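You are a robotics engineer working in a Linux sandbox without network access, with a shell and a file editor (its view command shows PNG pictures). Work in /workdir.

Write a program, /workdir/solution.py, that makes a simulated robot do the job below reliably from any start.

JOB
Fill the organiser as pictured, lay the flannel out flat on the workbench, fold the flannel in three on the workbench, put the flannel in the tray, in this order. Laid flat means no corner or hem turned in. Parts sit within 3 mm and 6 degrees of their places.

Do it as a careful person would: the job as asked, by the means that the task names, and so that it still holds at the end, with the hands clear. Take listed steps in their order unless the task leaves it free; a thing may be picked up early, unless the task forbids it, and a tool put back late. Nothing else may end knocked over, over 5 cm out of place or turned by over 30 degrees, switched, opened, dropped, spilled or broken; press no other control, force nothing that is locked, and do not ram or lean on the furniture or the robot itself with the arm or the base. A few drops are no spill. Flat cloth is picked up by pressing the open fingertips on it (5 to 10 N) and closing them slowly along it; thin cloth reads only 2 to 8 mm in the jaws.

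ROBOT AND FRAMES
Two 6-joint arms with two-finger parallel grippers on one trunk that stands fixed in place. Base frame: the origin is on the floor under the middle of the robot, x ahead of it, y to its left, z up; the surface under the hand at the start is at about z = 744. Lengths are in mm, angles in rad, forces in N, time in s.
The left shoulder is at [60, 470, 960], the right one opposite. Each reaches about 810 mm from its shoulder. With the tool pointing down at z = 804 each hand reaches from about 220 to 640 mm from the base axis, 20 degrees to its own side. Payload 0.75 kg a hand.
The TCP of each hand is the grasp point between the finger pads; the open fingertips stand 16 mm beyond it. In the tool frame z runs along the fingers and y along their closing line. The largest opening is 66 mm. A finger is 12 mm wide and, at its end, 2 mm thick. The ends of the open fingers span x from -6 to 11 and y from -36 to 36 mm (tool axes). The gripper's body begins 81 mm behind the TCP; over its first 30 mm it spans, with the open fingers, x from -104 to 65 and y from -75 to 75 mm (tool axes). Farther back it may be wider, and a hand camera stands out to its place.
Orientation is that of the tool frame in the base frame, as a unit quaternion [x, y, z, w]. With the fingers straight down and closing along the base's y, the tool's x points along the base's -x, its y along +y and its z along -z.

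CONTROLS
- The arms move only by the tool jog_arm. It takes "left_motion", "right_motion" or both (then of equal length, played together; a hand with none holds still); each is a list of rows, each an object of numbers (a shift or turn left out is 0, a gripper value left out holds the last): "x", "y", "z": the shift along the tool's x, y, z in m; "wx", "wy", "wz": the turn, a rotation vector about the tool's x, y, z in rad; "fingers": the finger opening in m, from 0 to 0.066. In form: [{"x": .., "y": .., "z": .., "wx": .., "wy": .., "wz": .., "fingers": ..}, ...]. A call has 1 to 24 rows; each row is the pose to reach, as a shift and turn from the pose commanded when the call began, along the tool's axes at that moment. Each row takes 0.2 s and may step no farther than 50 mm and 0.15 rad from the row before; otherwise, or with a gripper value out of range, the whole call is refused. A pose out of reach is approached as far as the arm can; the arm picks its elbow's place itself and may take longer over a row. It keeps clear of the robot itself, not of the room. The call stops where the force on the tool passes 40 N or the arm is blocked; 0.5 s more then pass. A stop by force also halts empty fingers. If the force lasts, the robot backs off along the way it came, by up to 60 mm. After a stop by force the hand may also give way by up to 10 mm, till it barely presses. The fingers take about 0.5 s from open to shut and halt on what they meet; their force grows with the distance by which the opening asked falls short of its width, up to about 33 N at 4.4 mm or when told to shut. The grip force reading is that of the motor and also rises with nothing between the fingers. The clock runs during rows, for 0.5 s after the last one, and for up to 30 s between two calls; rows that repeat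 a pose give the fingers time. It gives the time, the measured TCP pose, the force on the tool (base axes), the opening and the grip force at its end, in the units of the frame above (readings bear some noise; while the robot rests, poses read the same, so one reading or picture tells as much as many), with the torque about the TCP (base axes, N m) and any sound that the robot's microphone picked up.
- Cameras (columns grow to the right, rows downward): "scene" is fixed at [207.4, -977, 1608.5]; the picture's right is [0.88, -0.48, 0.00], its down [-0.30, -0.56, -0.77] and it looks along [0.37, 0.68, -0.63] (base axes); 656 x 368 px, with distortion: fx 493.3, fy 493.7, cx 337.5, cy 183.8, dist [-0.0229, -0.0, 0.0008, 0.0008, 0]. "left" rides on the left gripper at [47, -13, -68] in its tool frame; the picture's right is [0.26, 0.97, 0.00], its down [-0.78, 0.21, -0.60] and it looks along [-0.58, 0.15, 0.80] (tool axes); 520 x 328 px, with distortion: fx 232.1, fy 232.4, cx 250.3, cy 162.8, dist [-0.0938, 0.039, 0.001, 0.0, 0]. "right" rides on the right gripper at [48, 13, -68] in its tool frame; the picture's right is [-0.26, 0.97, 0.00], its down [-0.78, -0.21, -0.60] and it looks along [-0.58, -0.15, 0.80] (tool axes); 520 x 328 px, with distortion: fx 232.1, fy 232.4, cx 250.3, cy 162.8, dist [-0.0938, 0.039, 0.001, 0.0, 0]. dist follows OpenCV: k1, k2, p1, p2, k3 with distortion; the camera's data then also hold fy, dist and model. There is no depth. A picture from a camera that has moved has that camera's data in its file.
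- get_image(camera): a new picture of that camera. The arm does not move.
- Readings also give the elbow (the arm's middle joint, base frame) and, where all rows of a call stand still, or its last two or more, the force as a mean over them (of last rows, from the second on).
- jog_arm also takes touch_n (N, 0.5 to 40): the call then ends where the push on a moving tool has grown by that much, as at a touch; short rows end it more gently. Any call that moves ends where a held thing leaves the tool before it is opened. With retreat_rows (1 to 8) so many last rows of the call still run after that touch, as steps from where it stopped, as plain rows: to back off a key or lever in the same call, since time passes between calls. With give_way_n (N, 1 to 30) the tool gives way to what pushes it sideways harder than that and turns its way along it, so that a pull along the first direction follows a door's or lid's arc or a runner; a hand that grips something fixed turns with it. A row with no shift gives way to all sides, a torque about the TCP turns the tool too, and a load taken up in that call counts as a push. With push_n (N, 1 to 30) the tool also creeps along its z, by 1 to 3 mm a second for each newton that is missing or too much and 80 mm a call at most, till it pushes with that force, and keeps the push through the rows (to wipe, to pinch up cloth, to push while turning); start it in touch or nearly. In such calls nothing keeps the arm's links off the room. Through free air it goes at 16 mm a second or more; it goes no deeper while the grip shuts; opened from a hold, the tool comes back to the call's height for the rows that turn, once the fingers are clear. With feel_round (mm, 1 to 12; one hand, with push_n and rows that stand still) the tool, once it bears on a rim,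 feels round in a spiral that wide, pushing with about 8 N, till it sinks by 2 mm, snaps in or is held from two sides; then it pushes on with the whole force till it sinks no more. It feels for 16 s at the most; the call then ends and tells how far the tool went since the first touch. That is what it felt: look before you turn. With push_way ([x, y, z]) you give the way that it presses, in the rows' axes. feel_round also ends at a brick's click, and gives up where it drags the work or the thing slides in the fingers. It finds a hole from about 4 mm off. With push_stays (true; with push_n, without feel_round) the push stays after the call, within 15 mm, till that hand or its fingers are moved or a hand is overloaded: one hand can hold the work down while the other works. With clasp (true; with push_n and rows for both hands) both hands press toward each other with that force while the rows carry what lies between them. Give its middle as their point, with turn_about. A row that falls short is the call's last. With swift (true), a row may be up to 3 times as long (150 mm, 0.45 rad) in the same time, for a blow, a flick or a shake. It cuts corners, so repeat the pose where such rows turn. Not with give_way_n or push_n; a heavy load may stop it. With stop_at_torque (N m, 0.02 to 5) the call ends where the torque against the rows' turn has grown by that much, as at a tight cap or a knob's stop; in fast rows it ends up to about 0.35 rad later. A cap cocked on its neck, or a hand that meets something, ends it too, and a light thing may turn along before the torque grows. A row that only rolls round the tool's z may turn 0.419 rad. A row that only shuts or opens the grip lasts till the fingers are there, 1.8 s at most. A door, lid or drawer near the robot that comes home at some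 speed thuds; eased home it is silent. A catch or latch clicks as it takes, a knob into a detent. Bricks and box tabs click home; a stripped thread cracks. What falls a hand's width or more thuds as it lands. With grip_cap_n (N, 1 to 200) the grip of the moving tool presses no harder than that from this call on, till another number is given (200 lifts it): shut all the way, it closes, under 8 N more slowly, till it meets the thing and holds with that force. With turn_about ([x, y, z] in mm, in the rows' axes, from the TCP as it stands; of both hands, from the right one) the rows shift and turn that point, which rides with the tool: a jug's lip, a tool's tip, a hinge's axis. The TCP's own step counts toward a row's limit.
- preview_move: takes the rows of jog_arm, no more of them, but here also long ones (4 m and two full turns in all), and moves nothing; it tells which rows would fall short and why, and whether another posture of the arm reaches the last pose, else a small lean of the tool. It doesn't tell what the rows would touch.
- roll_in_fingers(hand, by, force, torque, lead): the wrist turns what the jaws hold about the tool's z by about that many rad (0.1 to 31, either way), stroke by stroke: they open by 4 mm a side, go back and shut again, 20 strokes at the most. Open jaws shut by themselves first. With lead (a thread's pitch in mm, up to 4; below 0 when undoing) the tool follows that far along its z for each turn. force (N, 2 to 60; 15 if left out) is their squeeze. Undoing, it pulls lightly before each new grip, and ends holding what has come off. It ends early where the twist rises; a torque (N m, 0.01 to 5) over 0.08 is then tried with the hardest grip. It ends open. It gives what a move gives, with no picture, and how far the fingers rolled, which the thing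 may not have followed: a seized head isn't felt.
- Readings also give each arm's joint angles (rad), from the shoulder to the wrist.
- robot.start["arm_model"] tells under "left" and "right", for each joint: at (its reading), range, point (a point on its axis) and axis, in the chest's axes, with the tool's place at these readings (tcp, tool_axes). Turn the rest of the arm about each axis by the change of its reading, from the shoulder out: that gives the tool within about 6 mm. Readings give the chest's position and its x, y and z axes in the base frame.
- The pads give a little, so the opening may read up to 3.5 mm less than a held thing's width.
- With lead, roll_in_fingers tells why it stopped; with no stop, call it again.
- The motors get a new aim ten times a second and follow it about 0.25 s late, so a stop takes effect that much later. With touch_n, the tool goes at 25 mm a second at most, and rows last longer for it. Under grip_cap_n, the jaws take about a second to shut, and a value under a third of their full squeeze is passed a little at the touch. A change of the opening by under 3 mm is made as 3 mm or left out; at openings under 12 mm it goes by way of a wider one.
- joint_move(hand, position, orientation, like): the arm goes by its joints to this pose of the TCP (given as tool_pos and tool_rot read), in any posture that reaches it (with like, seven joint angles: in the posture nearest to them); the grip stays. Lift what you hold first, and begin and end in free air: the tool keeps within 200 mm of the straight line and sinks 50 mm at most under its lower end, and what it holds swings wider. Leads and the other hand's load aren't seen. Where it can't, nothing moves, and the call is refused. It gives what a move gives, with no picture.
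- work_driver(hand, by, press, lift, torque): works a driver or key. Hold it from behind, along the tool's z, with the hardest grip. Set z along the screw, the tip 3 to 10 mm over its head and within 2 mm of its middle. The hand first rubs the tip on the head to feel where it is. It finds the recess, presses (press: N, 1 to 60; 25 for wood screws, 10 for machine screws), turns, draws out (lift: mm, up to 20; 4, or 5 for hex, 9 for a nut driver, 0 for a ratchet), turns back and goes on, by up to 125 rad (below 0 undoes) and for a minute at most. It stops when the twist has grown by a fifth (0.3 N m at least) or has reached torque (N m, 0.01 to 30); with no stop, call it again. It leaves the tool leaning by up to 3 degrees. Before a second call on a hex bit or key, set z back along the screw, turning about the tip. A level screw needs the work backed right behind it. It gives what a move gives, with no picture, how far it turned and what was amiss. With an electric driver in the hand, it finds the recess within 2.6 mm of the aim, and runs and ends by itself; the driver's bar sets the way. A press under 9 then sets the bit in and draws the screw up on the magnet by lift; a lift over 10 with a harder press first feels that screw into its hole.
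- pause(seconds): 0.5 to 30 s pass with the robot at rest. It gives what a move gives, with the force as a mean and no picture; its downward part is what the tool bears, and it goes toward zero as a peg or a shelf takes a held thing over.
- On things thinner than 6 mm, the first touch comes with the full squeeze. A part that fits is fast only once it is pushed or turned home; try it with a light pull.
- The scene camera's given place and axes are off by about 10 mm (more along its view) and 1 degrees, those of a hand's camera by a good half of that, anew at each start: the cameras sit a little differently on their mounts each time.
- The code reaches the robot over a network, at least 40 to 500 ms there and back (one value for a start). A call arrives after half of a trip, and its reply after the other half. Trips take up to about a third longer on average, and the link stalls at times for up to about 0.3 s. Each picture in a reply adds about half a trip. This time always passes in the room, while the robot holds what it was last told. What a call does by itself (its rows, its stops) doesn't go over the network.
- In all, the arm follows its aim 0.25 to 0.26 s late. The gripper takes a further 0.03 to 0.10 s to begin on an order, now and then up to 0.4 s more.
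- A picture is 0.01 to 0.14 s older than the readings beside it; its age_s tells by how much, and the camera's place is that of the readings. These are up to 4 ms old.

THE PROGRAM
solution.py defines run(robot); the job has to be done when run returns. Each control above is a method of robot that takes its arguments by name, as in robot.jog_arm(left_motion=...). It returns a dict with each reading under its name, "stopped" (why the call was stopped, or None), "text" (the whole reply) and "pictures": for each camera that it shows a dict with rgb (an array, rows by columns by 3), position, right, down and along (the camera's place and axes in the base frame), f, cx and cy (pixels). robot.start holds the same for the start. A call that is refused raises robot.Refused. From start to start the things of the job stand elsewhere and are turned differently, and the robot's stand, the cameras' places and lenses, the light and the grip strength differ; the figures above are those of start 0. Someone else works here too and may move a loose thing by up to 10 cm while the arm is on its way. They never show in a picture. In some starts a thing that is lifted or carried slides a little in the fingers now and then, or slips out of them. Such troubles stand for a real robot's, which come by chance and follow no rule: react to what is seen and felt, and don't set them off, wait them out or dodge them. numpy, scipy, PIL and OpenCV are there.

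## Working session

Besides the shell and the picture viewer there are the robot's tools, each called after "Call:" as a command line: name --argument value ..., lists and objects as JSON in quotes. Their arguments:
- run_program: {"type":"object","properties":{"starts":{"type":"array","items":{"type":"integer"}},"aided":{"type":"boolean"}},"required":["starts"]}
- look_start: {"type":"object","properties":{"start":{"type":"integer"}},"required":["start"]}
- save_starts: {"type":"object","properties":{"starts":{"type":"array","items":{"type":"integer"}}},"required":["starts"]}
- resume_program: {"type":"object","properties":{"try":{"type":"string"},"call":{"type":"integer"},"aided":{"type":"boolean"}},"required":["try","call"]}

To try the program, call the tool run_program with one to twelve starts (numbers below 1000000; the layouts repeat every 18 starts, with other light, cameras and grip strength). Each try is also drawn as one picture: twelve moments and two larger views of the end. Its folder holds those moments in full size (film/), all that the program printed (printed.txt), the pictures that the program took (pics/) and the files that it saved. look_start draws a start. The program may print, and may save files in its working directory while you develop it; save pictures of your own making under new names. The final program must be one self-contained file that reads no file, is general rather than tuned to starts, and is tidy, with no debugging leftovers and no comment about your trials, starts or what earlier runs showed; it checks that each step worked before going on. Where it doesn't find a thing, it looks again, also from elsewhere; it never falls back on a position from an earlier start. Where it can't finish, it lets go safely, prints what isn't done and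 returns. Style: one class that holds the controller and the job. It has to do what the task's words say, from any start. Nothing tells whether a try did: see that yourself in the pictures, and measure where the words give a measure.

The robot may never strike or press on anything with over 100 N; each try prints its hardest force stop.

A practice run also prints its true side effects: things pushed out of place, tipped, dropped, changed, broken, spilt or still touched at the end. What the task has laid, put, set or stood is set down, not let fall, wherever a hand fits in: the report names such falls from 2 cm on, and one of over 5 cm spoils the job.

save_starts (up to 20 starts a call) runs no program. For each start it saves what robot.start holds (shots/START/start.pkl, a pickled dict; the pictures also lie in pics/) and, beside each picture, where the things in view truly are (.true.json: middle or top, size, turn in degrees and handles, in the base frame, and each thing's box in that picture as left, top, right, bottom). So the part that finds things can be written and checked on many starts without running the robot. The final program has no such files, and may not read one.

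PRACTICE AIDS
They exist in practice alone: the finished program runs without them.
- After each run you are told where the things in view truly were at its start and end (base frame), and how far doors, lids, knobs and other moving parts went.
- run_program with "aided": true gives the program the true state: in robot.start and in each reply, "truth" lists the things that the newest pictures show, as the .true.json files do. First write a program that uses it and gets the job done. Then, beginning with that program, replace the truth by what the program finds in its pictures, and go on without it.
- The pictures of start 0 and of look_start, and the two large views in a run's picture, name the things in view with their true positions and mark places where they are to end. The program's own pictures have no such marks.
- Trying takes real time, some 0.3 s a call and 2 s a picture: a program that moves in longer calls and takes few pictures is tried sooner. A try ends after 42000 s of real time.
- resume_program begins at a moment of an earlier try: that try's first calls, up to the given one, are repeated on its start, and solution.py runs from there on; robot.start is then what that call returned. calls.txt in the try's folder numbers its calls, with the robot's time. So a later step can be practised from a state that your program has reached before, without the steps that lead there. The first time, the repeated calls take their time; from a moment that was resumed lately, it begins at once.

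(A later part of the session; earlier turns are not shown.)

```bash
cd /workdir && sed -n 420,860p solution.py
```

```text
        padded = np.resize(flat, (len(flat) // 1024 + 1, 1024, 2))
        values = cv2.remap(image, padded, None, cv2.INTER_LINEAR)
        return values.reshape((-1,) + image.shape[2:])[:len(flat)].reshape(pixels.shape[:-1] + image.shape[2:])

    @classmethod
    def grid(cls, pose, half, step):
        """A raster of points in a pose's x-y plane, indexed by x and then y."""
        x, y = (np.arange(-int(h / step), int(h / step) + 1) * step for h in np.broadcast_to(half, 2))
        return cls.apply(pose, np.stack(np.meshgrid(x, y, [0.0], indexing="ij"), -1)[:, :, 0])

    def across(self, view, camera, points, along, outward):
        """The pixels of points on edges and the directions in which one crosses these edges outward."""
        pixels = self.project(view, points, camera)
        normals = self.unit((self.project(view, points + 0.1 * along, camera) - pixels)[:, ::-1] * [-1, 1])
        out = self.project(view, points + 0.1 * outward, camera) - pixels
        return pixels, normals * np.sign((normals * out).sum(1))[:, None]

    @staticmethod
    def peaks(strength, offsets):
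        """For each row, the offset of its greatest value, and that value (0 if it lies at an end)."""
        best = strength.argmax(1)
        inner, rows = best.clip(1, len(offsets) - 2), np.arange(len(best))
        before, peak, after = (strength[rows, inner + k] for k in (-1, 0, 1))
        share = 0.5 * (before - after) / np.minimum(before - 2 * peak + after, -1e-6)
        return offsets[inner] + share.clip(-1, 1) * (offsets[1] - offsets[0]), np.where(best == inner, peak, 0)

    def fit_edges(self, view, image, clear, camera, edges, reaches, spread=(20, 20, 20, 0.08, 0.08, 0.08)):
        """Refine a camera pose so that model edges lie where the image rises outward.

        Gives the pose, its information, and the count and the share of clear edge points that fit.
        """
        change, spread = np.zeros(6), np.maximum(spread, 1e-5)

        def moved(x):
            return self.frame(camera[:3, 3]) @ self.twist(x) @ self.frame(rotation=camera[:3, :3])

        def misfit(x):
            gaps = self.project(view, edges[0][use], moved(x)) - targets[use]
            return (gaps * normals[use]).sum(1) / (0.2 * reach)

        for reach in reaches:
            pixels, normals = self.across(view, moved(change), *edges)
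            offsets = np.arange(-reach - 1, reach + 1.1, 0.5)
            lines = pixels[:, None] + normals[:, None] * offsets[:, None]
            values, usable = self.sample(image, lines), self.sample(clear, lines) > 0.99
            found, rise = self.peaks((values[:, 2:] - values[:, :-2]) * (usable[:, 2:] & usable[:, :-2]),
                                     offsets[1:-1])
            in_view = usable[:, np.abs(offsets) <= 2].all(1)
            use = in_view & (rise > 3)
            targets = pixels + normals * found[:, None]
            change, information = self.solve(misfit, change, 1.2, spread)
        count = int((np.abs(misfit(change)) < 1.6).sum())
        return moved(change), information, count, count / max(in_view.sum(), 1)

    def vantage(self, hand, target, distance, yaw, pitch):
        """A free tool pose whose camera sees the target above the gap between the fingers, or None."""
        eye, sight = self.mount(hand)[:3, 3], self.mount(hand)[:3, :3] @ self.unit(np.array([0, -0.2, 1]))
        sideways = self.unit(np.cross(target - self.arms[hand].shoulder[:3, 3], [0, 0, 1]))
        points = self.hand_points(self.WIDE)
        options = itertools.product(range(0, 400, 12), np.arange(-40, 33 + pitch / 2, 4))
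        for farther, lean in sorted(options, key=lambda option: option[0] / 2 + abs(option[1])):
            rotation = Rotation.from_rotvec(sideways * np.radians(lean)).as_matrix() @ self.downward(yaw, pitch)
            pose = self.frame(target - rotation @ (eye + sight * (distance + farther)), rotation)
            placed = self.apply(pose, points)
            if (placed[:, 2].min() > self.bench + self.HEADROOM and self.reaches(hand, pose)
                    and self.distances(placed).min() > 25):
                return pose
        return None

    def paint(self, views, colour, points):
        """From -1 to 1, how much the pictures show a colour at points; 0 where none shows them."""
        total, count = 0.0, 0.01
        for view in views:
            pixels = self.project(view, points)
            total += self.sample(self.hue(view, colour) * view.clear, pixels)
            count += self.sample(view.clear, pixels)
        return total / count
    # ------------------------------------------------------------------ calibration

    # Half length, half width, the heights of foot and top over the bench, and how far the foot is set in.
    LANDMARKS = {"organiser": (63.5, 103.5, 8.0, 34.0, 0.0), "board": (170.0, 120.0, 0.0, 8.0, 0.0),
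                 "tray": (150.0, 105.0, 0.0, 18.5, 8.0), "leaflet": (96.5, 210.0, 0.0, 265.0, 0.0)}
    # The holes in the leaflet's order: x and y on the organiser's top, and the half width.
    HOLES = {"cleanser": (30, 66, 19.55), "toner": (30, 0, 17.7), "serum": (30, -66, 14.1),
             "clay pot": (-30, 66, 25.6), "cup": (-30, 0, 23.75), "eye balm": (-30, -66, 17.15)}
    HOLE_DEPTH = 16.0

    def landmark(self, name, place=None, bench=None):
        """The pose of the middle of a landmark's top."""
        x, y, yaw = self.places[name] if place is None else place
        top = (self.bench if bench is None else bench) + self.LANDMARKS[name][3]
        return self.frame((x, y, top), self.turn("Z", yaw))

    def finger_edges(self, opening):
        rows = []
        for side in (-1, 1):
            half = 0.507 * opening
            rows += [(x, side * half, 16.7, 1, 0, 0, 0, -side, 0) for x in np.linspace(-0.5, 6.5, 8)]
            rows += [(-1.95 - 0.355 * d, side * (half - 0.05 + 0.0977 * d), 16.7 - d, -0.355, side * 0.0977, -1,
                      0, -side, 0) for d in np.linspace(3, 50, 16)]
            rows += [(7.92 + 0.203 * d, side * (half + 2.1 + 0.431 * d), 16.7 - d, 0.203, side * 0.431, -1,
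                      1, 0, 0) for d in np.linspace(3, 42, 16)]
        return np.split(np.array(rows), 3, axis=1)

    def hole_edges(self, names, step=10):
        angles = np.radians(np.arange(step / 2, 360, step))
        outward = np.c_[np.cos(angles), np.sin(angles), 0 * angles]
        points, normals = [], []
        for name in names:
            x, y, half = self.HOLES[name]
            rim, out = outward, outward
            if name == "toner":
                rim = outward / np.abs(outward).max(1, keepdims=True)
                rim = rim[np.abs(rim).sum(1) < 1.9]
                out = np.trunc(rim * 1.001)
            points.append(rim * half + [x, y, 0])
            normals.append(out)
        normals = np.concatenate(normals)
        return np.concatenate(points), np.cross([0, 0, 1], normals), normals

    def outline_edges(self, name, eye):
        """A landmark's outline as seen from a point in its frame: on each side its top or its foot."""
        half_x, half_y, foot, top, inset = self.LANDMARKS[name]
        half = np.array([half_x, half_y, 0])
        rows = []
        for out in np.array([(1, 0, 0), (0, 1, 0), (-1, 0, 0), (0, -1, 0)]):
            along = np.cross([0, 0, 1], out)
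            foot_shows = (eye - half * out) @ out * (top - foot) > eye[2] * inset
            drop = foot_shows * ([0, 0, foot - top] - inset * out)
            rows += [np.r_[half * (out + share * along) + drop, along, out] for share in np.linspace(-0.85, 0.85, 28)]
        return np.split(np.array(rows), 3, axis=1)

    def likeness(self, view, name):
        """From -1 to 1, how much each pixel has a landmark's colour."""
        warmth = view.red - view.blue
        if name == "organiser":
            margins = [(warmth - 33) / 6, (-view.blue - 18) / 4]
        elif name == "board":
            margins = [(6 - warmth) / 6, (20 - view.blue) / 5, (12 - np.abs(view.red + 3)) / 4, (view.grey - 85) / 15,
                       (185 - view.grey) / 10]
        else:
            margins = [np.maximum((8 - warmth) / 6, (70 - view.grey) / 10), (25 - view.blue) / 5,
                       (150 - view.grey) / 15]
        return np.clip(np.min(margins, axis=0), -1, 1)

    def search(self, views, name, guess, span, turns):
        """The best place near a guess for a rectangle of a landmark's colour, and the share of it that is seen."""
        step = 3.0
        half = np.array(self.LANDMARKS[name][:2])
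        inner, outer = (tuple(2 * int((h + rim) / step) + 1 for h in half[::-1]) for rim in (0, 18))
        covers = [(part, self.parts[part], colour) for part in self.seated for colour in self.SHAPES[part]]
        images = [self.likeness(view, name) * self.uncovered(view, covers) * (self.hue(view, "flannel") < 0)
                  for view in views]
        best = (-np.inf, None, 0)
        for yaw in turns:
            pose = guess @ self.frame(rotation=self.turn("Z", yaw))
            points = self.grid(pose, half + span + 18, step)
            votes = np.clip(sum(self.sample(image, self.project(view, points))
                                for view, image in zip(views, images)), -1, 1)
            inside, around = (cv2.boxFilter(votes, -1, size, normalize=False, borderType=cv2.BORDER_CONSTANT)
                              for size in (inner, outer))
            score = np.where(norm(points - guess[:3, 3], axis=-1) < span, inside - 2 * (around - inside), -np.inf)
            at = np.unravel_index(score.argmax(), score.shape)
            if score[at] > best[0]:
                best = (score[at], self.frame(points[at], pose[:3, :3]), inside[at] / np.prod(inner))
        return best[1:]

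    def sight_fingers(self, view):
        """Measure where the camera sits on its hand, from the outlines of the fingers."""
        edges, mount = self.finger_edges(view.opening), self.arms[view.hand].mount
        normals = self.across(view, mount, *edges)[1]
        shifts = np.array(list(itertools.product(np.arange(-18, 18.1, 1.5), repeat=3)))
        pixels = self.project(view, edges[0] - shifts[:, None], mount)
        light = np.log(cv2.GaussianBlur(view.grey, (0, 0), 1.5) + 15)
        contrast = self.sample(light, pixels + 3 * normals) - self.sample(light, pixels - 3 * normals)
        guess = self.frame(shifts[contrast.clip(-0.7, 0.7).sum(1).argmax()]) @ mount
        camera, information, count, _ = self.fit_edges(view, view.grey, view.framed.astype(np.float32), guess,
                                                       edges, (6, 4, 2, 2))
        if count > 50:
            self.note_sighting(view, "fingers", camera, information)

    def sight(self, view, name, span=70, turns=(-8, -4, 0, 4, 8)):
        """Measure a camera's pose relative to a landmark. Gives that pose and its information, or None."""
        pose, share = self.search([view], name, self.landmark(name), span, turns)
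        if share < 0.35:
            return None
        camera = inv(pose) @ view.camera
        outside = -cv2.GaussianBlur(self.likeness(view, name), (0, 0), 1.0) * 20
        outline = self.outline_edges(name, camera[:3, 3])
        camera = self.fit_edges(view, outside, view.clear, camera, outline, (12, 8, 5))[0]
        if name == "organiser":
            wood = view.clear * (cv2.dilate(outside, np.ones((3, 3))) < 10)
            holes = self.hole_edges([part for part in self.HOLES if part not in self.seated])
            fit = self.fit_edges(view, view.grey, wood, camera, holes, (6, 4, 3, 2, 2))
        else:
            fit = self.fit_edges(view, view.grey, view.clear, camera, outline, (4, 3, 2, 2))
        camera, information, count, share = fit
        return (camera, information * (1 if name == "organiser" else 0.1)) if count > 55 and share > 0.6 else None

    def note_sighting(self, view, name, camera, information):
        """Keep a measurement, allowing for the noise of the readings, and calibrate anew."""
        noise = np.diag(np.array([0.35, 0.35, 0.35, 0.002, 0.002, 0.002]) ** 2) * (0.2 if name == "fingers" else 1)
        weight = np.linalg.cholesky(inv(inv(information + 1e-6 * np.eye(6)) + noise)).T
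        weight = weight @ np.kron(np.eye(2), camera[:3, :3])
        self.sightings.append(SimpleNamespace(hand=view.hand, q=view.q, name=name, camera=camera, weight=weight))
        self.calibrate()
        self.locate_view(view)

    def calibrate(self):
        """Fit the joint offsets, camera mounts, arm bases, bench height and landmarks to all sightings."""
        names = [name for name in self.places if any(s.name == name for s in self.sightings)]
        spread = np.r_[np.radians([1.2, 1.2, 1.5, 3, 3, 3]), [5] * 3, np.radians([0.5] * 3), [3] * 3,
                       np.radians([0.3] * 2)]
        known = np.concatenate([np.zeros(34), [self.bench]] + [self.places[name] for name in names])

        def unpack(x):
            x = x + known
            return dict(zip(self.HANDS, (x[:17], x[17:34]))), x[34], dict(zip(names, x[35:].reshape(-1, 3)))

        def misfit(x):
            errors, bench, places = unpack(x)
            rows = []
            for s in self.sightings:
                camera = self.mount(s.hand, errors[s.hand])
                if s.name != "fingers":
                    landmark = self.landmark(s.name, places[s.name], bench)
                    camera = inv(landmark) @ self.tool(s.hand, s.q, errors[s.hand]) @ camera
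                rows.append(s.weight @ self.untwist(inv(s.camera) @ camera))
            return np.concatenate(rows)

        start = np.concatenate([self.arms[hand].errors for hand in self.HANDS] + [np.zeros(len(known) - 34)])
        x, _ = self.solve(misfit, start, 3.0, np.r_[spread, spread, [15.0] * (len(known) - 34)])
        errors, self.bench, places = unpack(x)
        self.places.update(places)
        for hand in self.HANDS:
            self.arms[hand].errors = errors[hand]

    def discover(self, view, name):
        """Look for a landmark anywhere round the spot that a picture shows."""
        ray = self.rays(view, view.matrix[:2, 2])
        spot = view.camera[:3, 3] + ray * (self.bench - view.camera[2, 3]) / ray[2]
        pose, share = self.search([view], name, self.landmark(name, (*spot[:2], 0)), 330, range(-90, 90, 6))
        for flip in (0, 180):
            self.places[name] = self.place_of(pose) + [0, 0, flip]
            sighting = self.sight(view, name, 20)
            if sighting:
                self.note_sighting(view, name, *sighting)
                return True
        del self.places[name]
        return False

    def study(self, view):
        """Use every landmark in a picture for the calibration."""
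        for name in ("organiser", "tray"):
            sighting = view and name in self.places and self.sight(view, name)
            if sighting:
                self.note_sighting(view, name, *sighting)

    def visit(self, hand, target, distance, yaw, pitch):
        """Take a picture of a point from a given side; None if the arm cannot get there."""
        pose = self.vantage(hand, np.asarray(target, float), distance, yaw, pitch)
        if pose is None:
            return None
        self.move(hand, pose, speed=230)
        return self.look(hand)

    def find_landmark(self, hand, name):
        """Search the hand's side of the bench for a landmark."""
        for x, y, yaw in [(430, 330, 0), (430, 440, 0), (430, 200, 0), (480, 330, -70), (380, 380, 60), (430, 80, -30)]:
            side = self.SIDE[hand]
            self.move(hand, self.frame((x, side * y, 1030), self.downward(side * yaw, 22)), speed=230)
            view = self.look(hand)
            self.sight_fingers(view)
            if self.discover(view, name):
                return view
        raise self.Trouble(f"the {name} was not found")

    def find_border(self, views, colour, near, length):
        """The pose of the straight border near a pose at which a colour begins, going along x; or None."""
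        step, best, border = 3, 0.2, None
        for yaw in np.arange(-36, 37, 1.5):
            pose = near @ self.frame(rotation=self.turn("Z", yaw))
            points = self.grid(pose, (170, 540), step)
            painted = self.paint(views, colour, points)
            before = -painted if colour == "bench" else self.paint(views, "bench", points)
            begins = np.minimum(np.roll(painted, -2, 0), np.roll(before, 2, 0)).clip(-0.1, 1)[2:-2]
            scores = cv2.blur(begins, (int(length / step), 1), borderType=cv2.BORDER_CONSTANT)
            scores = cv2.GaussianBlur(scores, (9, 5), 0)
            if scores.max() > best:
                best, border = scores.max(), self.frame(points[2:-2].reshape(-1, 3)[scores.argmax()], pose[:3, :3])
        return border

    def find_leaflet(self, views):
        """Place the leaflet where its paper meets the bench, if it does anywhere behind the organiser."""
        half_x, half_y = self.LANDMARKS["leaflet"][:2]
        foot = self.find_border(views, "paper", self.landmark("organiser") @ self.frame((150, 0, -31)), 2 * half_y)
        if foot is not None:
            self.places["leaflet"] = self.place_of(foot @ self.frame((half_x, 0, 0)))

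    def relocate(self, views, name, span=125, turn=30):
        """Take over a landmark's new place if the pictures show it off its known one. Tells whether they show it."""
        known = self.landmark(name)
        pose, share = self.search(views, name, known, span, range(-turn, turn + 1, 2)) if views else (known, 0)
        if share > 0.23 and norm(self.untwist(inv(known) @ pose) * [1, 1, 0, 0, 0, 80]) > 5:
            self.places[name] = self.place_of(pose)
        return share > 0.23

    def find_again(self, hand, name):
        """Look whether a landmark still stands where it did, and search farther afield if it is not there."""
        views = []
        for distance, yaws, span, turn in [(360, (90, 10), 125, 30), (520, (-50, 50), 330, 90)]:
            views += filter(None, [self.visit(hand, self.landmark(name)[:3, 3], distance, -self.SIDE[hand] * yaw, 20)
                                   for yaw in yaws])
            if self.relocate(views, name, span, turn):
                return
        raise self.Trouble(f"the {name} was not found again")

    def park(self, *hands):
        """Raise the hands and take them to their own sides."""
        def route(hand):
            pose = self.tool(hand)
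            return [self.raised(pose, max(self.bench + 170 - pose[2, 3], 0)),
                    self.frame((330, self.SIDE[hand] * 450, 1030), self.downward())]

        for _ in range(3):
            if not self.travel({hand: route(hand) for hand in hands}, speed=230):
                break

    def survey(self):
        """Find the organiser, the board and the tray, and calibrate both arms on them."""
        for hand in self.HANDS:
            self.sight_fingers(self.develop(hand, self.robot.start["pictures"][hand]))
        self.park(*self.HANDS)
        views = [self.find_landmark("left", "organiser")]
        self.find_leaflet(views)
        for side in [(260, 90, 20), (250, 0, 25), (330, 0, -15), (260, -80, 20), (260, -150, 20)]:
            views.append(self.visit("left", self.landmark("organiser")[:3, 3], *side))
            self.study(views[-1])
        self.park("left")
        self.find_landmark("right", "tray")
        for name, side in [("tray", (360, -70, 20)), ("tray", (370, 10, -15)), ("tray", (350, 100, 15)),
                           ("organiser", (480, 50, -30)), ("organiser", (420, 90, -20))]:
            self.study(self.visit("right", self.landmark(name)[:3, 3], *side))
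        self.park("right")
        views = [view for view in views if view]
        for view in views:
            self.locate_view(view)
        self.find_leaflet(views)
        self.places["board"] = self.place_of(self.landmark("organiser") @ self.frame((-95, 0, 0)))
        self.relocate(views, "board", 40, 10)
        return views

    # ------------------------------------------------------------------ keeping clear

    def hand_points(self, opening):
        """Points all over the fingers, the rail, the cameras and the wrist, in the tool frame."""
        points = []
        for depth in np.r_[0:40:4, 40:96:8]:
            d = min(depth, 66)
            across = np.linspace(-2 - 0.42 * d, 8 + 0.2 * d + 7 * (depth > 52), 5)
            outward = opening / 2 + np.linspace(0.098 * d, 2.1 + 0.431 * d, 3)
            points += itertools.product(across, np.r_[outward, -outward], [16.7 - depth])
        for box in [((-28, 16), (-75, 75), (-110, -81)), ((30, 65), (-24, 24), (-92, -68)),
                    ((-112, -50), (-23, 23), (-140, -92)), ((-32, 32), (-60, 60), (-215, -135))]:
            points += itertools.product(*(np.linspace(low, high, (high - low) // 18 + 2) for low, high in box))
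        return np.array(points)

    @staticmethod
    def outside(*excesses):
        """The distance from a shape, given how far points lie beyond each of its bounds."""
        excesses = np.array(excesses)
        return norm(np.maximum(excesses, 0), axis=0) + np.minimum(excesses.max(0), 0)

    def part_distance(self, name, pose, points):
        x, y, z = self.apply(inv(pose), points).T
        distances = []
        for colour, rings in self.SHAPES[name].items():
            (low, _), (high, radius) = np.min(rings, axis=0), np.max(rings, axis=0)
            sideways = (np.abs(x), np.abs(y)) if colour == self.SQUARE else (np.hypot(x, y),)
            distances.append(self.outside(low - z, z - high, *(np.array(sideways) - radius)))
        return np.min(distances, axis=0)

    def distances(self, points, ignore=()):
        """How far points are from the bench and from all that is known to stand on it."""
        distances = [points[:, 2] - self.bench + 1e3 * ("bench" in ignore)]
        for name in set(self.places) - set(ignore):
            x, y, z = self.apply(inv(self.landmark(name)), points).T
            half_x, half_y, _, top, _ = self.LANDMARKS[name]
            ahead = (np.abs(x) * top + z * half_x) / np.hypot(top, half_x) if name == "leaflet" else np.abs(x) - half_x
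            distances.append(self.outside(ahead, np.abs(y) - half_y, z))
        distances += [self.part_distance(name, pose, points) for name, pose in self.parts.items() if name not in ignore]
        return np.min(distances, axis=0)

    def clearance(self, pose, opening=WIDE, ignore=()):
        return self.distances(self.apply(pose, self.hand_points(opening)), ignore).min()

    # ------------------------------------------------------------------ seeing the parts

    # Each part as a stack of coloured sections, each a list of rings (height, radius), from the foot up.
    SHAPES = {
        "cleanser": {"white": [(0, 17.8), (1.5, 19), (66, 19), (70, 15)],
                     "lilac": [(70, 11.5), (87, 11.5), (88, 10.5)]},
        "toner": {"pink": [(0, 16), (1, 17), (65, 17), (66, 16)], "gold": [(66, 10.5), (83, 10.5), (84, 9.5)]},
        "serum": {"amber": [(0, 12.5), (1.5, 13.5), (45, 13.5), (48, 11)], "gold": [(48, 9), (60, 9)],
                  "black": [(60, 5.8), (76, 5.8), (78, 4)]},
        "clay pot": {"green": [(0, 24), (1.5, 25), (33, 25)], "white": [(33, 25.5), (45, 25.5), (46, 24.5)]},
        "cup": {"teal": [(0, 21), (41, 25.6), (42, 25.2)]},
        "eye balm": {"blue": [(0, 15.5), (1.5, 16.5), (31, 16.5)], "mirror": [(31, 17), (41, 17), (42, 16)]},
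    }
    # The section that is square, and the one whose foot shows so little that its label's edge has to help.
    SQUARE, FAINT = "pink", "amber"
    ANY_WAY = (5, 5, 5, 0.2, 0.2, 0.2)
    # The range of each colour in the angle of its tint, the strength of its tint, and grey.
    COLOURS = {"white": ((-400, 400), (-8, 7), (95, 300)), "black": ((-400, 400), (-30, 45), (-50, 80)),
               "lilac": ((46, 78), (16, 54), (60, 300)), "pink": ((2, 40), (11, 90), (62, 300)),
               "gold": ((-90, -25), (26, 150), (30, 300)), "amber": ((-48, 22), (6, 150), (8, 105)),
               "green": ((-160, -112), (18, 160), (25, 300)), "teal": ((160, 194), (36, 400), (5, 300)),
               "blue": ((96, 140), (22, 300), (15, 300)), "flannel": ((44, 82), (34, 140), (22, 300)),
               "bench": ((-84, -50), (10.5, 26), (100, 235)), "paper": ((-400, 400), (-10, 10.5), (140, 300))}
    # Labels and their print as boxes: lower and upper edge, half of the angle spanned, and how much lighter they are.
    LABELS = {"cleanser": [(24.5, 65, 72, 0.07), (53.3, 54.7, 72, -0.2), (57, 61, 43, -0.18), (47, 51.5, 23, -0.3),
                           (40.5, 45, 55, -0.3), (31, 37, 50, -0.07), (26, 30, 20, -0.15)],
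              "toner": [(20.5, 59.5, 40, 0.3), (20.5, 59.5, 181, 0.3), (20.5, 59.5, 140, -0.3)],
              "serum": [(15.5, 44.5, 73, 1.0)], "clay pot": [(10.5, 31, 70, 1.0)], "eye balm": [(10, 28.5, 70, 1.0)]}

    def hue(self, view, colour):
        """From -1 to 1, how much each pixel has a colour; a mirror has none."""
        if colour == "mirror":
            return np.zeros_like(view.grey)
        if colour not in view.hues:
            ranges = self.COLOURS[colour]
            middle = sum(ranges[0]) / 2
            angle = middle + self.wrap(np.degrees(np.arctan2(view.blue, view.red)) - middle)
            margins = [np.minimum(channel - low, high - channel) / min((high - low) / 4, 8)
                       for channel, (low, high) in zip((angle, np.hypot(view.red, view.blue), view.grey), ranges)]
            view.hues[colour] = np.clip(np.min(margins, axis=0), -1, 1)
        return view.hues[colour]

    def around(self, colour, angles, heights, radii):
        """Points round a section of a part, and the level directions in which they face."""
        angles, heights, radii = np.broadcast_arrays(np.radians(angles), heights, radii)
```

```bash
cd /workdir && sed -n 860,1290p solution.py
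```

```text
        angles, heights, radii = np.broadcast_arrays(np.radians(angles), heights, radii)
        rim = facing = np.stack([np.cos(angles), np.sin(angles), 0 * angles], -1)
        if colour == self.SQUARE:
            rim = rim / norm(rim, 24, axis=-1, keepdims=True)
            facing = self.unit(rim ** 23)
        return rim * radii[..., None] + heights[..., None] * [0, 0, 1], facing

    def skin(self, name):
        """Patches of points all over a part, as (colour, weight, points, normals)."""
        patches, sections = [], list(self.SHAPES[name].items())
        shares, angles = (np.arange(48) + 0.5) / 48, np.arange(48) * 137.5
        for (colour, rings), above in itertools.zip_longest(sections, sections[1:]):
            heights, radii = np.array(rings, float).T
            low, high = max(heights[0], self.sunk(name)), heights[-1]
            z = low + shares * (high - low)
            patches.append((colour, 2 * radii.max() * (high - low),
                            *self.around(colour, angles, z, np.interp(z, heights, radii))))
            for z, inner, outer, way in [(high, above[1][0][1] if above else 0, radii[-1], 1),
                                         (0, 0, radii[0] * (low == 0), -1)]:
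                if outer > inner:
                    points = self.around(colour, angles, z, np.sqrt(inner ** 2 + shares * (outer ** 2 - inner ** 2)))[0]
                    patches.append((colour, outer ** 2 - inner ** 2, points, np.tile([0.0, 0, way], (48, 1))))
        return [patch for patch in patches if patch[0] != "mirror"]

    def match(self, views, name, poses):
        """For each pose, from -1 to 1, how well the pictures show the part's colours where it would be.

        Its other colours and its label's white count a little, as they may cover any spot.
        """
        total, count = np.zeros((2, len(poses)))
        turns = poses[:, :3, :3].transpose(0, 2, 1)
        covers = [colour for colour in self.SHAPES[name] if colour != "mirror"] + ["white"] * (name in self.LABELS)
        for colour, weight, points, normals in self.skin(name):
            points, normals = points @ turns + poses[:, None, :3, 3], normals @ turns
            for view in views:
                if (name, colour) not in view.hues:
                    view.hues[name, colour] = view.clear * (0.2 + np.max(
                        [self.hue(view, other) - 0.7 * (other != colour) for other in covers], axis=0))
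                facing = np.maximum((self.unit(view.camera[:3, 3] - points) * normals).sum(-1), 0)
                facing *= weight * (0.3 if colour == "white" else 1)
                total += (facing * self.sample(view.hues[name, colour], self.project(view, points))).sum(1)
                count += facing.sum(1)
        return total / count - 0.2

    def support(self, points):
        """The height of the surface under points."""
        height = np.full(points.shape[:-1], self.bench)
        for name in ("board", "organiser"):
            top = self.landmark(name)
            height[(np.abs(self.apply(inv(top), points)[..., :2]) < self.LANDMARKS[name][:2]).all(-1)] = top[2, 3]
        return height

    def size(self, name):
        """A part's height and its greatest radius."""
        return np.concatenate(list(self.SHAPES[name].values())).max(0)

    def climb(self, views, name, pose, spread, rounds=5):
        """Improve a pose by trying random changes about the part's middle. Gives the pose and its match."""
        middle, random = self.frame((0, 0, self.size(name)[0] / 2)), np.random.default_rng(0)
        for shrink in 0.62 ** np.arange(rounds):
            changes = np.r_[np.zeros((1, 6)), random.normal(size=(160, 6)) * spread * shrink]
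            poses = np.tile(pose @ middle, (len(changes), 1, 1))
            poses[:, :3, 3] += changes[:, :3]
            poses[:, :3, :3] = Rotation.from_rotvec(changes[:, 3:]).as_matrix() @ pose[:3, :3]
            poses = poses @ inv(middle)
            scores = self.match(views, name, poses)
            pose = poses[scores.argmax()]
        return pose, scores.max()

    def candidates(self, views, name, near, span):
        """Likely poses of a part round a point: standing, lying, upside down and leaning."""
        height, radius = self.size(name)
        colour, rings = next(item for item in self.SHAPES[name].items() if item[0] != "white")
        level = (rings[0][0] + rings[-1][0]) / 2
        images = [cv2.GaussianBlur(np.maximum(self.hue(view, colour), 0) * view.clear, (0, 0), 5) ** 0.5
                  for view in views]
        spots = self.grid(self.frame(near), span, 5).reshape(-1, 3)
        found = []
        for tilt, rise, headings in ([(0, level, range(0, 90, 22))]
                                     + [(90, radius, range(first, first + 60, 15)) for first in range(0, 360, 60)]
                                     + [(180, height - level, [0])]):
            spots[:, 2] = self.support(spots) + rise
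            votes = sum(self.sample(image, self.project(view, spots)) for view, image in zip(views, images))
            turned = np.array([self.frame(rotation=self.turn("ZY", heading, tilt)) for heading in headings])
            tried = []
            for _ in range(40):
                seed = spots[votes.argmax()]
                votes[norm(spots - seed, axis=1) < 9] = -1
                tried += list(self.frame(seed) @ turned @ self.frame((0, 0, -level)))
            pose = tried[self.match(views, name, np.array(tried)).argmax()]
            found.append(self.climb(views, name, pose, np.array([5, 5, 0, 0, 0, 0.15]), 3)[0])
        middle = self.frame((0, 0, height / 2))
        turns = [self.turn("ZYZ", heading, 20, -heading) for heading in range(0, 360, 72)]
        turns += [self.turn("Z", spin) for spin in range(15, 90, 15) if colour == self.SQUARE]
        return found + [found[0] @ middle @ self.frame(rotation=turn) @ inv(middle) for turn in turns]

    def seek(self, views, name, near, span):
        """The pose of a part that fits the pictures best, and from 0 to 1 how well."""
        poses = self.candidates(views, name, near, span)
        scores = self.match(views, name, np.array(poses))
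        fits = [self.refine(views, name, pose, self.ANY_WAY, (7, 5, 3, 2))
                for pose, score in zip(poses, scores) if score > scores.max() - 0.35]
        scores = self.match(views, name, np.array([pose for pose, _ in fits])) / 2 + [share for _, share in fits]
        return self.refine(views, name, fits[scores.argmax()][0], self.ANY_WAY)

    def hull(self, view, name, pose, colour, sunk=0):
        """The corners of the outline of a part's section in a picture: in the part's frame, and as pixels."""
        heights, radii = np.array(self.SHAPES[name][colour], float).T
        shown = np.maximum(heights, sunk)[:, None]
        points = self.around(colour, np.arange(0, 360, 3), shown, np.interp(shown, heights, radii))[0].reshape(-1, 3)
        pixels = self.project(view, self.apply(pose, points)).clip(-1e4, 1e4)
        corners = cv2.convexHull(pixels.astype(np.float32), returnPoints=False)[:, 0]
        return points[corners], pixels[corners]

    def uncovered(self, view, covers):
        """The clear pixels of a picture, less those of the given (name, pose, colour) sections."""
        hidden = np.zeros(view.clear.shape, np.uint8)
        for name, pose, colour in covers:
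            pixels = self.hull(view, name, pose, colour, self.sunk(name))[1]
            cv2.fillConvexPoly(hidden, np.round(pixels).astype(np.int32), 1)
        return view.clear * (1 - cv2.dilate(hidden, np.ones((3, 3), np.uint8)))

    def sunk(self, name):
        return self.HOLE_DEPTH * (name in self.seated)

    def in_front(self, view, name, pose):
        """The sections of other parts that stand nearer to the camera than a part at this pose."""
        return [(other, place, colour) for other, place in self.parts.items() for colour in self.SHAPES[other]
                if other != name and norm((place - view.camera)[:2, 3]) < norm((pose - view.camera)[:2, 3])]

    def outlines(self, view, name, pose):
        """A part's edges in a picture, as (colour inside, clear pixels, points in the part's frame, normals)."""
        eye = self.apply(inv(pose), view.camera[:3, 3])
        order = sorted(self.SHAPES[name].items(), key=lambda item: max(item[1][0][0] - eye[2], eye[2] - item[1][-1][0]))
        covers = self.in_front(view, name, pose)
        for colour, rings in order:
            clear = self.uncovered(view, covers)
            covers.append((name, pose, colour))
            corners = np.concatenate(self.hull(view, name, pose, colour, self.sunk(name)), axis=1)
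            sides = np.roll(corners, -1, 0) - corners
            marks = np.r_[0, np.cumsum(norm(sides[:, 3:], axis=1))]
            shares, k = np.modf(np.interp(np.arange(0, marks[-1], 2.0), marks, np.arange(len(marks))))
            k = k.astype(int) % len(corners)
            yield colour, clear, corners[k, :3] + sides[k, :3] * shares[:, None], self.unit(sides[k, :2:-1] * [1, -1])
            if colour == self.FAINT and name == self.held and name not in self.seated:
                points, facing = self.around(colour, np.arange(120, 241, 3), self.LABELS[name][0][0], rings[1][1])
                shown = (self.unit((eye - points) * [1, 1, 0]) * facing).sum(1) > 0.2
                edge = points[shown], np.cross([0, 0, 1], facing[shown]), np.array([0, 0, -1])
                yield "white", clear, edge[0], self.across(view, inv(pose) @ view.camera, *edge)[1]

    def trace(self, view, name, pose, reach):
        """Find a part's edges within so many pixels of where they are expected.

        Gives rows of (point in the part's frame, pixel found, normal), and how many were looked for.
        """
        rows, count = [], 0
        offsets = np.arange(-reach - 2, reach + 2.1, 0.5)
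        for colour, clear, points, normals in self.outlines(view, name, pose):
            pixels = self.project(view, self.apply(pose, points))
            lines = pixels[:, None] + normals[:, None] * offsets[:, None]
            rgb, hue, usable = (self.sample(image, lines) for image in (view.rgb, self.hue(view, colour), clear))
            strength = (norm(rgb[:, 4:-2] - rgb[:, 2:-4], axis=-1) * (usable[:, 3:-3] > 0.99))
            liking = np.clip(0.3 + 0.5 * (hue[:, :-6] - hue[:, 6:]), 0, 1) / (1 + (offsets[3:-3] / reach) ** 2)
            nearby = np.abs(np.arange(strength.shape[1]) - (np.sqrt(strength) * liking).argmax(1)[:, None]) <= 2
            found, rise = self.peaks(strength * nearby, offsets[3:-3])
            in_view = usable[:, np.abs(offsets) <= 1.5].min(1) > 0.99
            rows.append(np.c_[points, pixels + normals * found[:, None], normals][in_view & (rise > 5)])
            count += (0.2 + 0.8 * in_view).sum()
        return np.concatenate(rows), count

    def refine(self, views, name, pose, spread, reaches=(5, 3, 2, 2), pivot=None):
        """Fit a part's outline to pictures, by shifts and turns of about `spread` in the pivot's frame.

        Gives the pose and the share of the outline that fits.
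        """
        pivot = self.frame(pose[:3, 3]) if pivot is None else pivot
        change, spread = np.zeros(6), np.maximum(spread, 1e-5)

        def moved(x):
            return pivot @ self.twist(x) @ inv(pivot) @ pose

        def misfit(x):
            place = moved(x)
            return np.concatenate([((self.project(view, self.apply(place, rows[:, :3])) - rows[:, 3:5])
                                    * rows[:, 5:]).sum(1) for view, (rows, _) in zip(views, traces)]) / reach

        for reach in reaches:
            traces = [self.trace(view, name, moved(change), reach) for view in views]
            change = self.solve(misfit, change, 0.3, spread)[0]
        return moved(change), (np.abs(misfit(change)) * reach < 1).sum() / (sum(count for _, count in traces) + 10)

    def read_label(self, views, name, pose):
        """Turn a part's pose about its axis till its label faces -x. Also gives the doubt, in degrees."""
        colour, rings = next(iter(self.SHAPES[name].items()))
        angles = np.arange(360.0)
        z = np.arange(self.sunk(name) + 3, self.LABELS[name][0][1] - 1.5, 0.5)[:, None]
        model = sum(lighter * ((low <= z) & (z < high) & (np.abs(angles - 180) <= half))
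                    for low, high, half, lighter in self.LABELS[name])
        model = cv2.GaussianBlur(model, (0, 0), 2, sigmaY=1.6)
        points, normals = self.around(colour, angles, z, rings[1][1])
        misfit = np.zeros(360)

        def turned(seen, pattern):
            return np.fft.irfft((np.fft.rfft(seen) * np.fft.rfft(pattern).conj()).sum(0))

        for view in views:
            place = self.refine([view], name, pose, (1, 1, 0, 0, 0, 0), (3, 2))[0]
            pixels = self.project(view, self.apply(place, points))
            toward = self.apply(inv(place), view.camera[:3, 3]) - points
            weight = (np.clip((self.unit(toward * [1, 1, 0]) * normals).sum(-1) - 0.25, 0, 0.5)
                      * self.sample(self.uncovered(view, self.in_front(view, name, place)), pixels))
            seen, pattern, matt = np.log(self.sample(view.rgb, pixels).min(-1) + 20), model, 1
            if colour == "white":
                matt = np.clip((self.unit(toward) * normals).sum(-1) * 2.5 - 0.45, 0, 0.7)
                shade = [cv2.blur(image, (1, 21)) for image in (seen * weight, weight + 1e-6, model)]
                seen, pattern = (seen - shade[0] / shade[1]).clip(-0.3, 0.2), model - shade[2]
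            else:
                tint = np.hypot(self.sample(view.red, pixels), self.sample(view.blue, pixels))
                seen = np.clip(1.6 - tint / 18, 0, 1) * np.clip((seen - 4.3) * 2.5, 0, 1) * model.max()
            misfit += turned(weight * matt ** 2, pattern ** 2) - 2 * turned(weight * matt * seen, pattern)
        best, square = misfit.argmin(), colour == self.SQUARE
        rivals = angles[misfit < misfit[best] + 0.004 * (pattern ** 2).sum()]
        return (pose @ self.frame(rotation=self.turn("Z", round(best / 90) * 90 if square else best)),
                np.abs(self.wrap(rivals - best, 180 if square else 360)).max())

    # ------------------------------------------------------------------ filling the organiser

    # The height on each part at which the fingertips hold it, and their squeeze.
    GRIPS = {"cleanser": (40, 22), "toner": (38, 22), "serum": (29, 22), "clay pot": (26, 22), "cup": (27, 11),
             "eye balm": (24, 22)}
    GAP = 5.0
    HOVER = 42.0

    def middle(self, name):
        return self.apply(self.parts[name], (0, 0, self.size(name)[0] / 2))

    def seat(self, name):
        """The pose of a part that sits in its hole with the label to the front."""
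        return self.landmark("organiser") @ self.frame((*self.HOLES[name][:2], -self.HOLE_DEPTH))

    @staticmethod
    def tilt(pose):
        return np.degrees(np.arccos(np.clip(pose[2, 2], -1, 1)))

    def gape(self, name):
        """The opening at which the fingers pass a part."""
        return min(2 * (self.size(name)[1] + self.GAP), self.WIDE)

    def circle(self, target, distance, yaws, pitch):
        """Pictures of a point from several sides, beginning with the side nearest to the wrist's turn."""
        now = self.wrap(self.bearing(-self.tool("left")[:, 0]) + 45) - 45
        yaws = yaws if abs(yaws[0] - now) < abs(yaws[-1] - now) else yaws[::-1]
        return [view for view in [self.visit("left", target, distance, yaw, pitch) for yaw in yaws] if view]

    def find_parts(self):
        """Look over the board, and then farther afield, till every part's place is known."""
        views = []
        for spot in [(-85, 30), (-60, 130), (-70, -170), (110, 100), (110, -170), (0, -400)]:
            missing = [name for name in self.HOLES if name not in self.parts]
            if not missing:
                break
            target = self.apply(self.landmark("board"), (*spot, 20))
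            views = views[-2:] + self.circle(target, 360, (70, -10, -90, -160), 8)
            for name in missing:
                pose, share = self.seek(views, name, target, 280)
                if share > 0.45:
                    self.parts[name] = pose

    def review_parts(self, views):
        """Forget the loose parts that the pictures show to be gone from their places."""
        for name in set(self.parts) - set(self.seated):
            shown = [view for view in views if self.sample(
                self.uncovered(view, self.in_front(view, name, self.parts[name])),
                self.project(view, self.middle(name)[None]))[0] > 0.99]
            if shown and max(self.match([view], name, self.parts[name][None])[0] for view in shown) < -0.15:
                del self.parts[name]

    def inspect(self, name):
        """Measure a part's pose and its label's direction from close by."""
        for attempt in range(5):
            self.find_parts()
            if name not in self.parts:
                break
            target = self.middle(name)
            views = self.circle(target, 190, np.array([75, -40, -150]) + 15 * (attempt % 3), -8)
            if len(views) < 3:
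                views += self.circle(target, 200, (20, -100), 5)
            pose, share = self.seek(views, name, target, 120)
            self.parts[name] = pose
            if share < 0.45:
                del self.parts[name]
            self.review_parts(views)
            if name in self.parts and norm(self.middle(name) - target) < 30 and (
                    attempt > 1 or len(self.parts) == len(self.HOLES)):
                if self.tilt(pose) < 4:
                    pose = self.frame(pose[:3, 3], self.turn("Z", self.bearing(pose[:, 0])))
                    pose = self.refine(views, name, pose, (3, 3, 3, 0, 0, 0.1), (3, 2))[0]
                self.parts[name] = self.read_label(views, name, pose)[0] if name in self.LABELS else pose
                return
        raise self.Trouble(f"the {name} was not found")

    def hold(self, name, spin, lean=0.0):
        """The pose of the gripping tool in a part's frame."""
        lower, deeper = (5, 4) if abs(lean) > 25 else (0, 0)
        tips = self.frame((0, 0, self.GRIPS[name][0] - lower), self.downward(spin, lean))
        return tips @ self.frame([0, 0, deeper] - self.TIP)

    def room(self, name, tool, lift=70):
        """The least clearance of the open hand on its way down to a part; below zero if the arm cannot go there."""
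        poses = [tool @ self.frame((0, 0, -back)) for back in (0, 25, 60)]
        if not all(self.reaches("left", pose) for pose in poses + [self.raised(tool, lift)]):
            return -100
        return min(self.clearance(pose, self.gape(name), [name]) for pose in poses[:2])

    def seat_lean(self, name):
        """How far the hand has to lean to bring a part over its hole without stretching the arm."""
        over = self.raised(self.seat(name), 100)
        return next((lean for lean in (0, -10) if self.joints("left", over @ self.hold(name, 0, lean))[2] > 0.52), -20)

    def part_points(self, name):
        angles = np.arange(0, 360, 15)
        return np.concatenate([self.around(colour, angles, *np.array(rings).T[..., None])[0].reshape(-1, 3)
                               for colour, rings in self.SHAPES[name].items()])

    def holds(self, name):
        """Whether the fingers have stopped at a part's width."""
        return self.held == name and abs(self.arms["left"].opening - 2 * self.size(name)[1] + 3) < 7

    def see_grasp(self, name):
        """Measure the held part's pose in the tool frame, as it may have slid or swung. Gives the picture."""
        view, tool = self.look("left"), self.tool("left")
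        pivot, fits = tool @ self.frame(self.TIP), []
        for slide, swing in itertools.product((0, 6, -6, 12), (0, 7, -7, 14, -14)):
            guess = pivot @ self.frame((0, 0, slide), self.turn("Y", swing)) @ self.frame(-self.TIP) @ self.grasp
            fits.append(self.refine([view], name, guess, (4, 0.6, 5, 0.015, 0.15, 0.03), (7, 5, 3, 2, 2), pivot))
            if fits[0][1] > 0.7:
                break
        pose, share = max(fits, key=lambda fit: fit[1] + (0.05 + 0.04 * (fit[1] > 0.58)) * (fit is fits[0]))
        if share > 0.4:
            self.grasp = inv(tool) @ pose
        return view

    def squeezed(self, name, grasp):
        """A part's pose in the tool frame once the fingers have centred it and turned it flat against them."""
        closing = grasp[1, :3] * [1, 1, 0]
        facing = grasp[:3, :3] @ self.unit(np.round(closing) if self.SQUARE in self.SHAPES[name] else closing)
        centre = self.apply(grasp, (0, 0, self.GRIPS[name][0]))
        return self.twist(np.r_[centre * [1, 0, 1], np.cross(facing, [0, 1, 0])]) @ self.frame(-centre) @ grasp

    def pick(self, name, hold):
        """Take a last look at a part and grip it. Tells whether it is held."""
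        reach = self.size(name)[0] - self.GRIPS[name][0] + 28 if self.tilt(self.parts[name]) < 45 else 55
        above = self.parts[name] @ hold @ self.frame((0, 0, -reach))
        rise = max(self.bench + self.HEADROOM + 17 - above[2, 3], 0)
        if self.move("left", self.raised(above, rise), above, opening=self.gape(name)):
            return False
        view = self.look("left")
        pose, share = self.refine([view], name, self.parts[name], (3, 3, 0, 0, 0, 0.03), (6, 4, 2, 2))
        if share < 0.35:
            return False
        self.settle({"left": pose @ hold @ self.frame((0, 0, -reach))}, 2.0, tries=2)
        if self.move("left", pose @ hold, speed=70):
            return False
        self.settle({"left": pose @ hold}, 1.0, tries=4)
        if norm((self.tool("left") - pose @ hold)[:3, 3]) > 6:
            return False
        self.grip({"left": 0}, 3, grip_cap_n=self.GRIPS[name][1])
        self.held, self.grasp = name, self.squeezed(name, inv(self.tool("left")) @ pose)
        return self.holds(name)

    def carry(self, name, goal):
        """Carry the held part to a pose, as low as what stands in the way allows. Tells whether it got there."""
        first, last = self.tool("left"), goal @ inv(self.grasp)
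        points = np.r_[self.hand_points(self.arms["left"].opening), self.apply(self.grasp, self.part_points(name))]
        for height in max(first[2, 3], last[2, 3]) + np.arange(0, 150, 8):
            ends = [self.raised(pose, height - pose[2, 3]) for pose in (first, last)]
            if all(self.distances(self.apply(pose, points), [name]).min() > 13
                   for pose in self.line("left", *ends, np.linspace(0, 1, 30))):
                break
        for pose, speed in zip(ends + [last], (90, 150, 80)):
            stopped = self.move("left", pose, speed=speed)
            self.parts[name] = self.tool("left") @ self.grasp
            if stopped or not self.holds(name):
                return False
        return True

    def let_go(self, name):
        """Open the fingers round a part and lift the hand clear."""
        self.grip({"left": max(self.gape(name), self.arms["left"].opening)}, 3)
        self.held = self.grasp = None
        tool = self.tool("left")
        back = tool @ self.frame((0, 0, -45))
        self.move("left", back, self.raised(back, max(self.bench + self.HEADROOM + 25 - back[2, 3], 0)), speed=90)

    def free_spots(self, name):
        """A few spots on the board, each with the space that a part would have round it there."""
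        spots = self.grid(self.landmark("board") @ self.frame((-70, 0, 0)), (70, 88), 11).reshape(-1, 3)
        space = np.min([self.distances(spots + [0, 0, z], [name, "bench", "board"]) for z in (12, 40)], axis=0)
        space = np.minimum(space, (norm((spots - self.arms["left"].shoulder[:3, 3])[:, :2], axis=1) - 190) / 2)
        for _ in range(4):
            spot = spots[space.argmax()]
            yield spot, space.max() - self.size(name)[1]
            space[norm(spots - spot, axis=1) < 30] = -1

    def reposition(self, name):
        """Set a part on a free spot, upright and facing front as far as one grip can turn it."""
        pose, square = self.parts[name], self.SQUARE in self.SHAPES[name]
        quarters = int((self.tilt(pose) + 50) / 90)
        leans = np.arange(34, 60, 6) + 90 * (quarters - 1) if quarters else (0, 12, 24)
        spins = [spin for spin in range(0, 360, 10) if not square or abs(self.wrap(spin, 90)) <= 10 * quarters]
        leans = sorted({*leans, *np.negative(leans)}, key=abs)
        holds = [self.hold(name, spin, lean) for lean in leans for spin in spins]
        holds = [(min(self.room(name, pose @ hold), 7) - 5 * abs((pose @ hold)[2, 1]), hold) for hold in holds]
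        holds = list(itertools.islice(((room, hold) for room, hold in sorted(holds, key=lambda item: -item[0])
                                       if room > -self.GAP / 2 and self.allows("left", pose @ hold)), 8))
        plans = []
        for (spot, space), spin, (here, hold) in itertools.product(self.free_spots(name), range(-160, 200, 20), holds):
            goal = self.frame(spot, self.turn("ZY", spin, 90 * (quarters == 2)))
            goal = self.raised(goal, spot[2] - self.apply(goal, self.part_points(name))[:, 2].min())
            there = self.room(name, goal @ hold)
            if min(there, space) > 0:
                merit = min(here, there / 2, space / 3) + min(there, space, 40) / 100 - abs(spin) / 500
                plans.append((merit, goal, hold))
        for _, goal, hold in sorted(plans, key=lambda plan: -plan[0])[:40]:
            if self.allows("left", goal @ hold):
                if self.pick(name, hold):
                    self.set_down(name, goal)
                self.let_go(name)
                return
        raise self.Trouble(f"the {name} is where the hand cannot take it")
```

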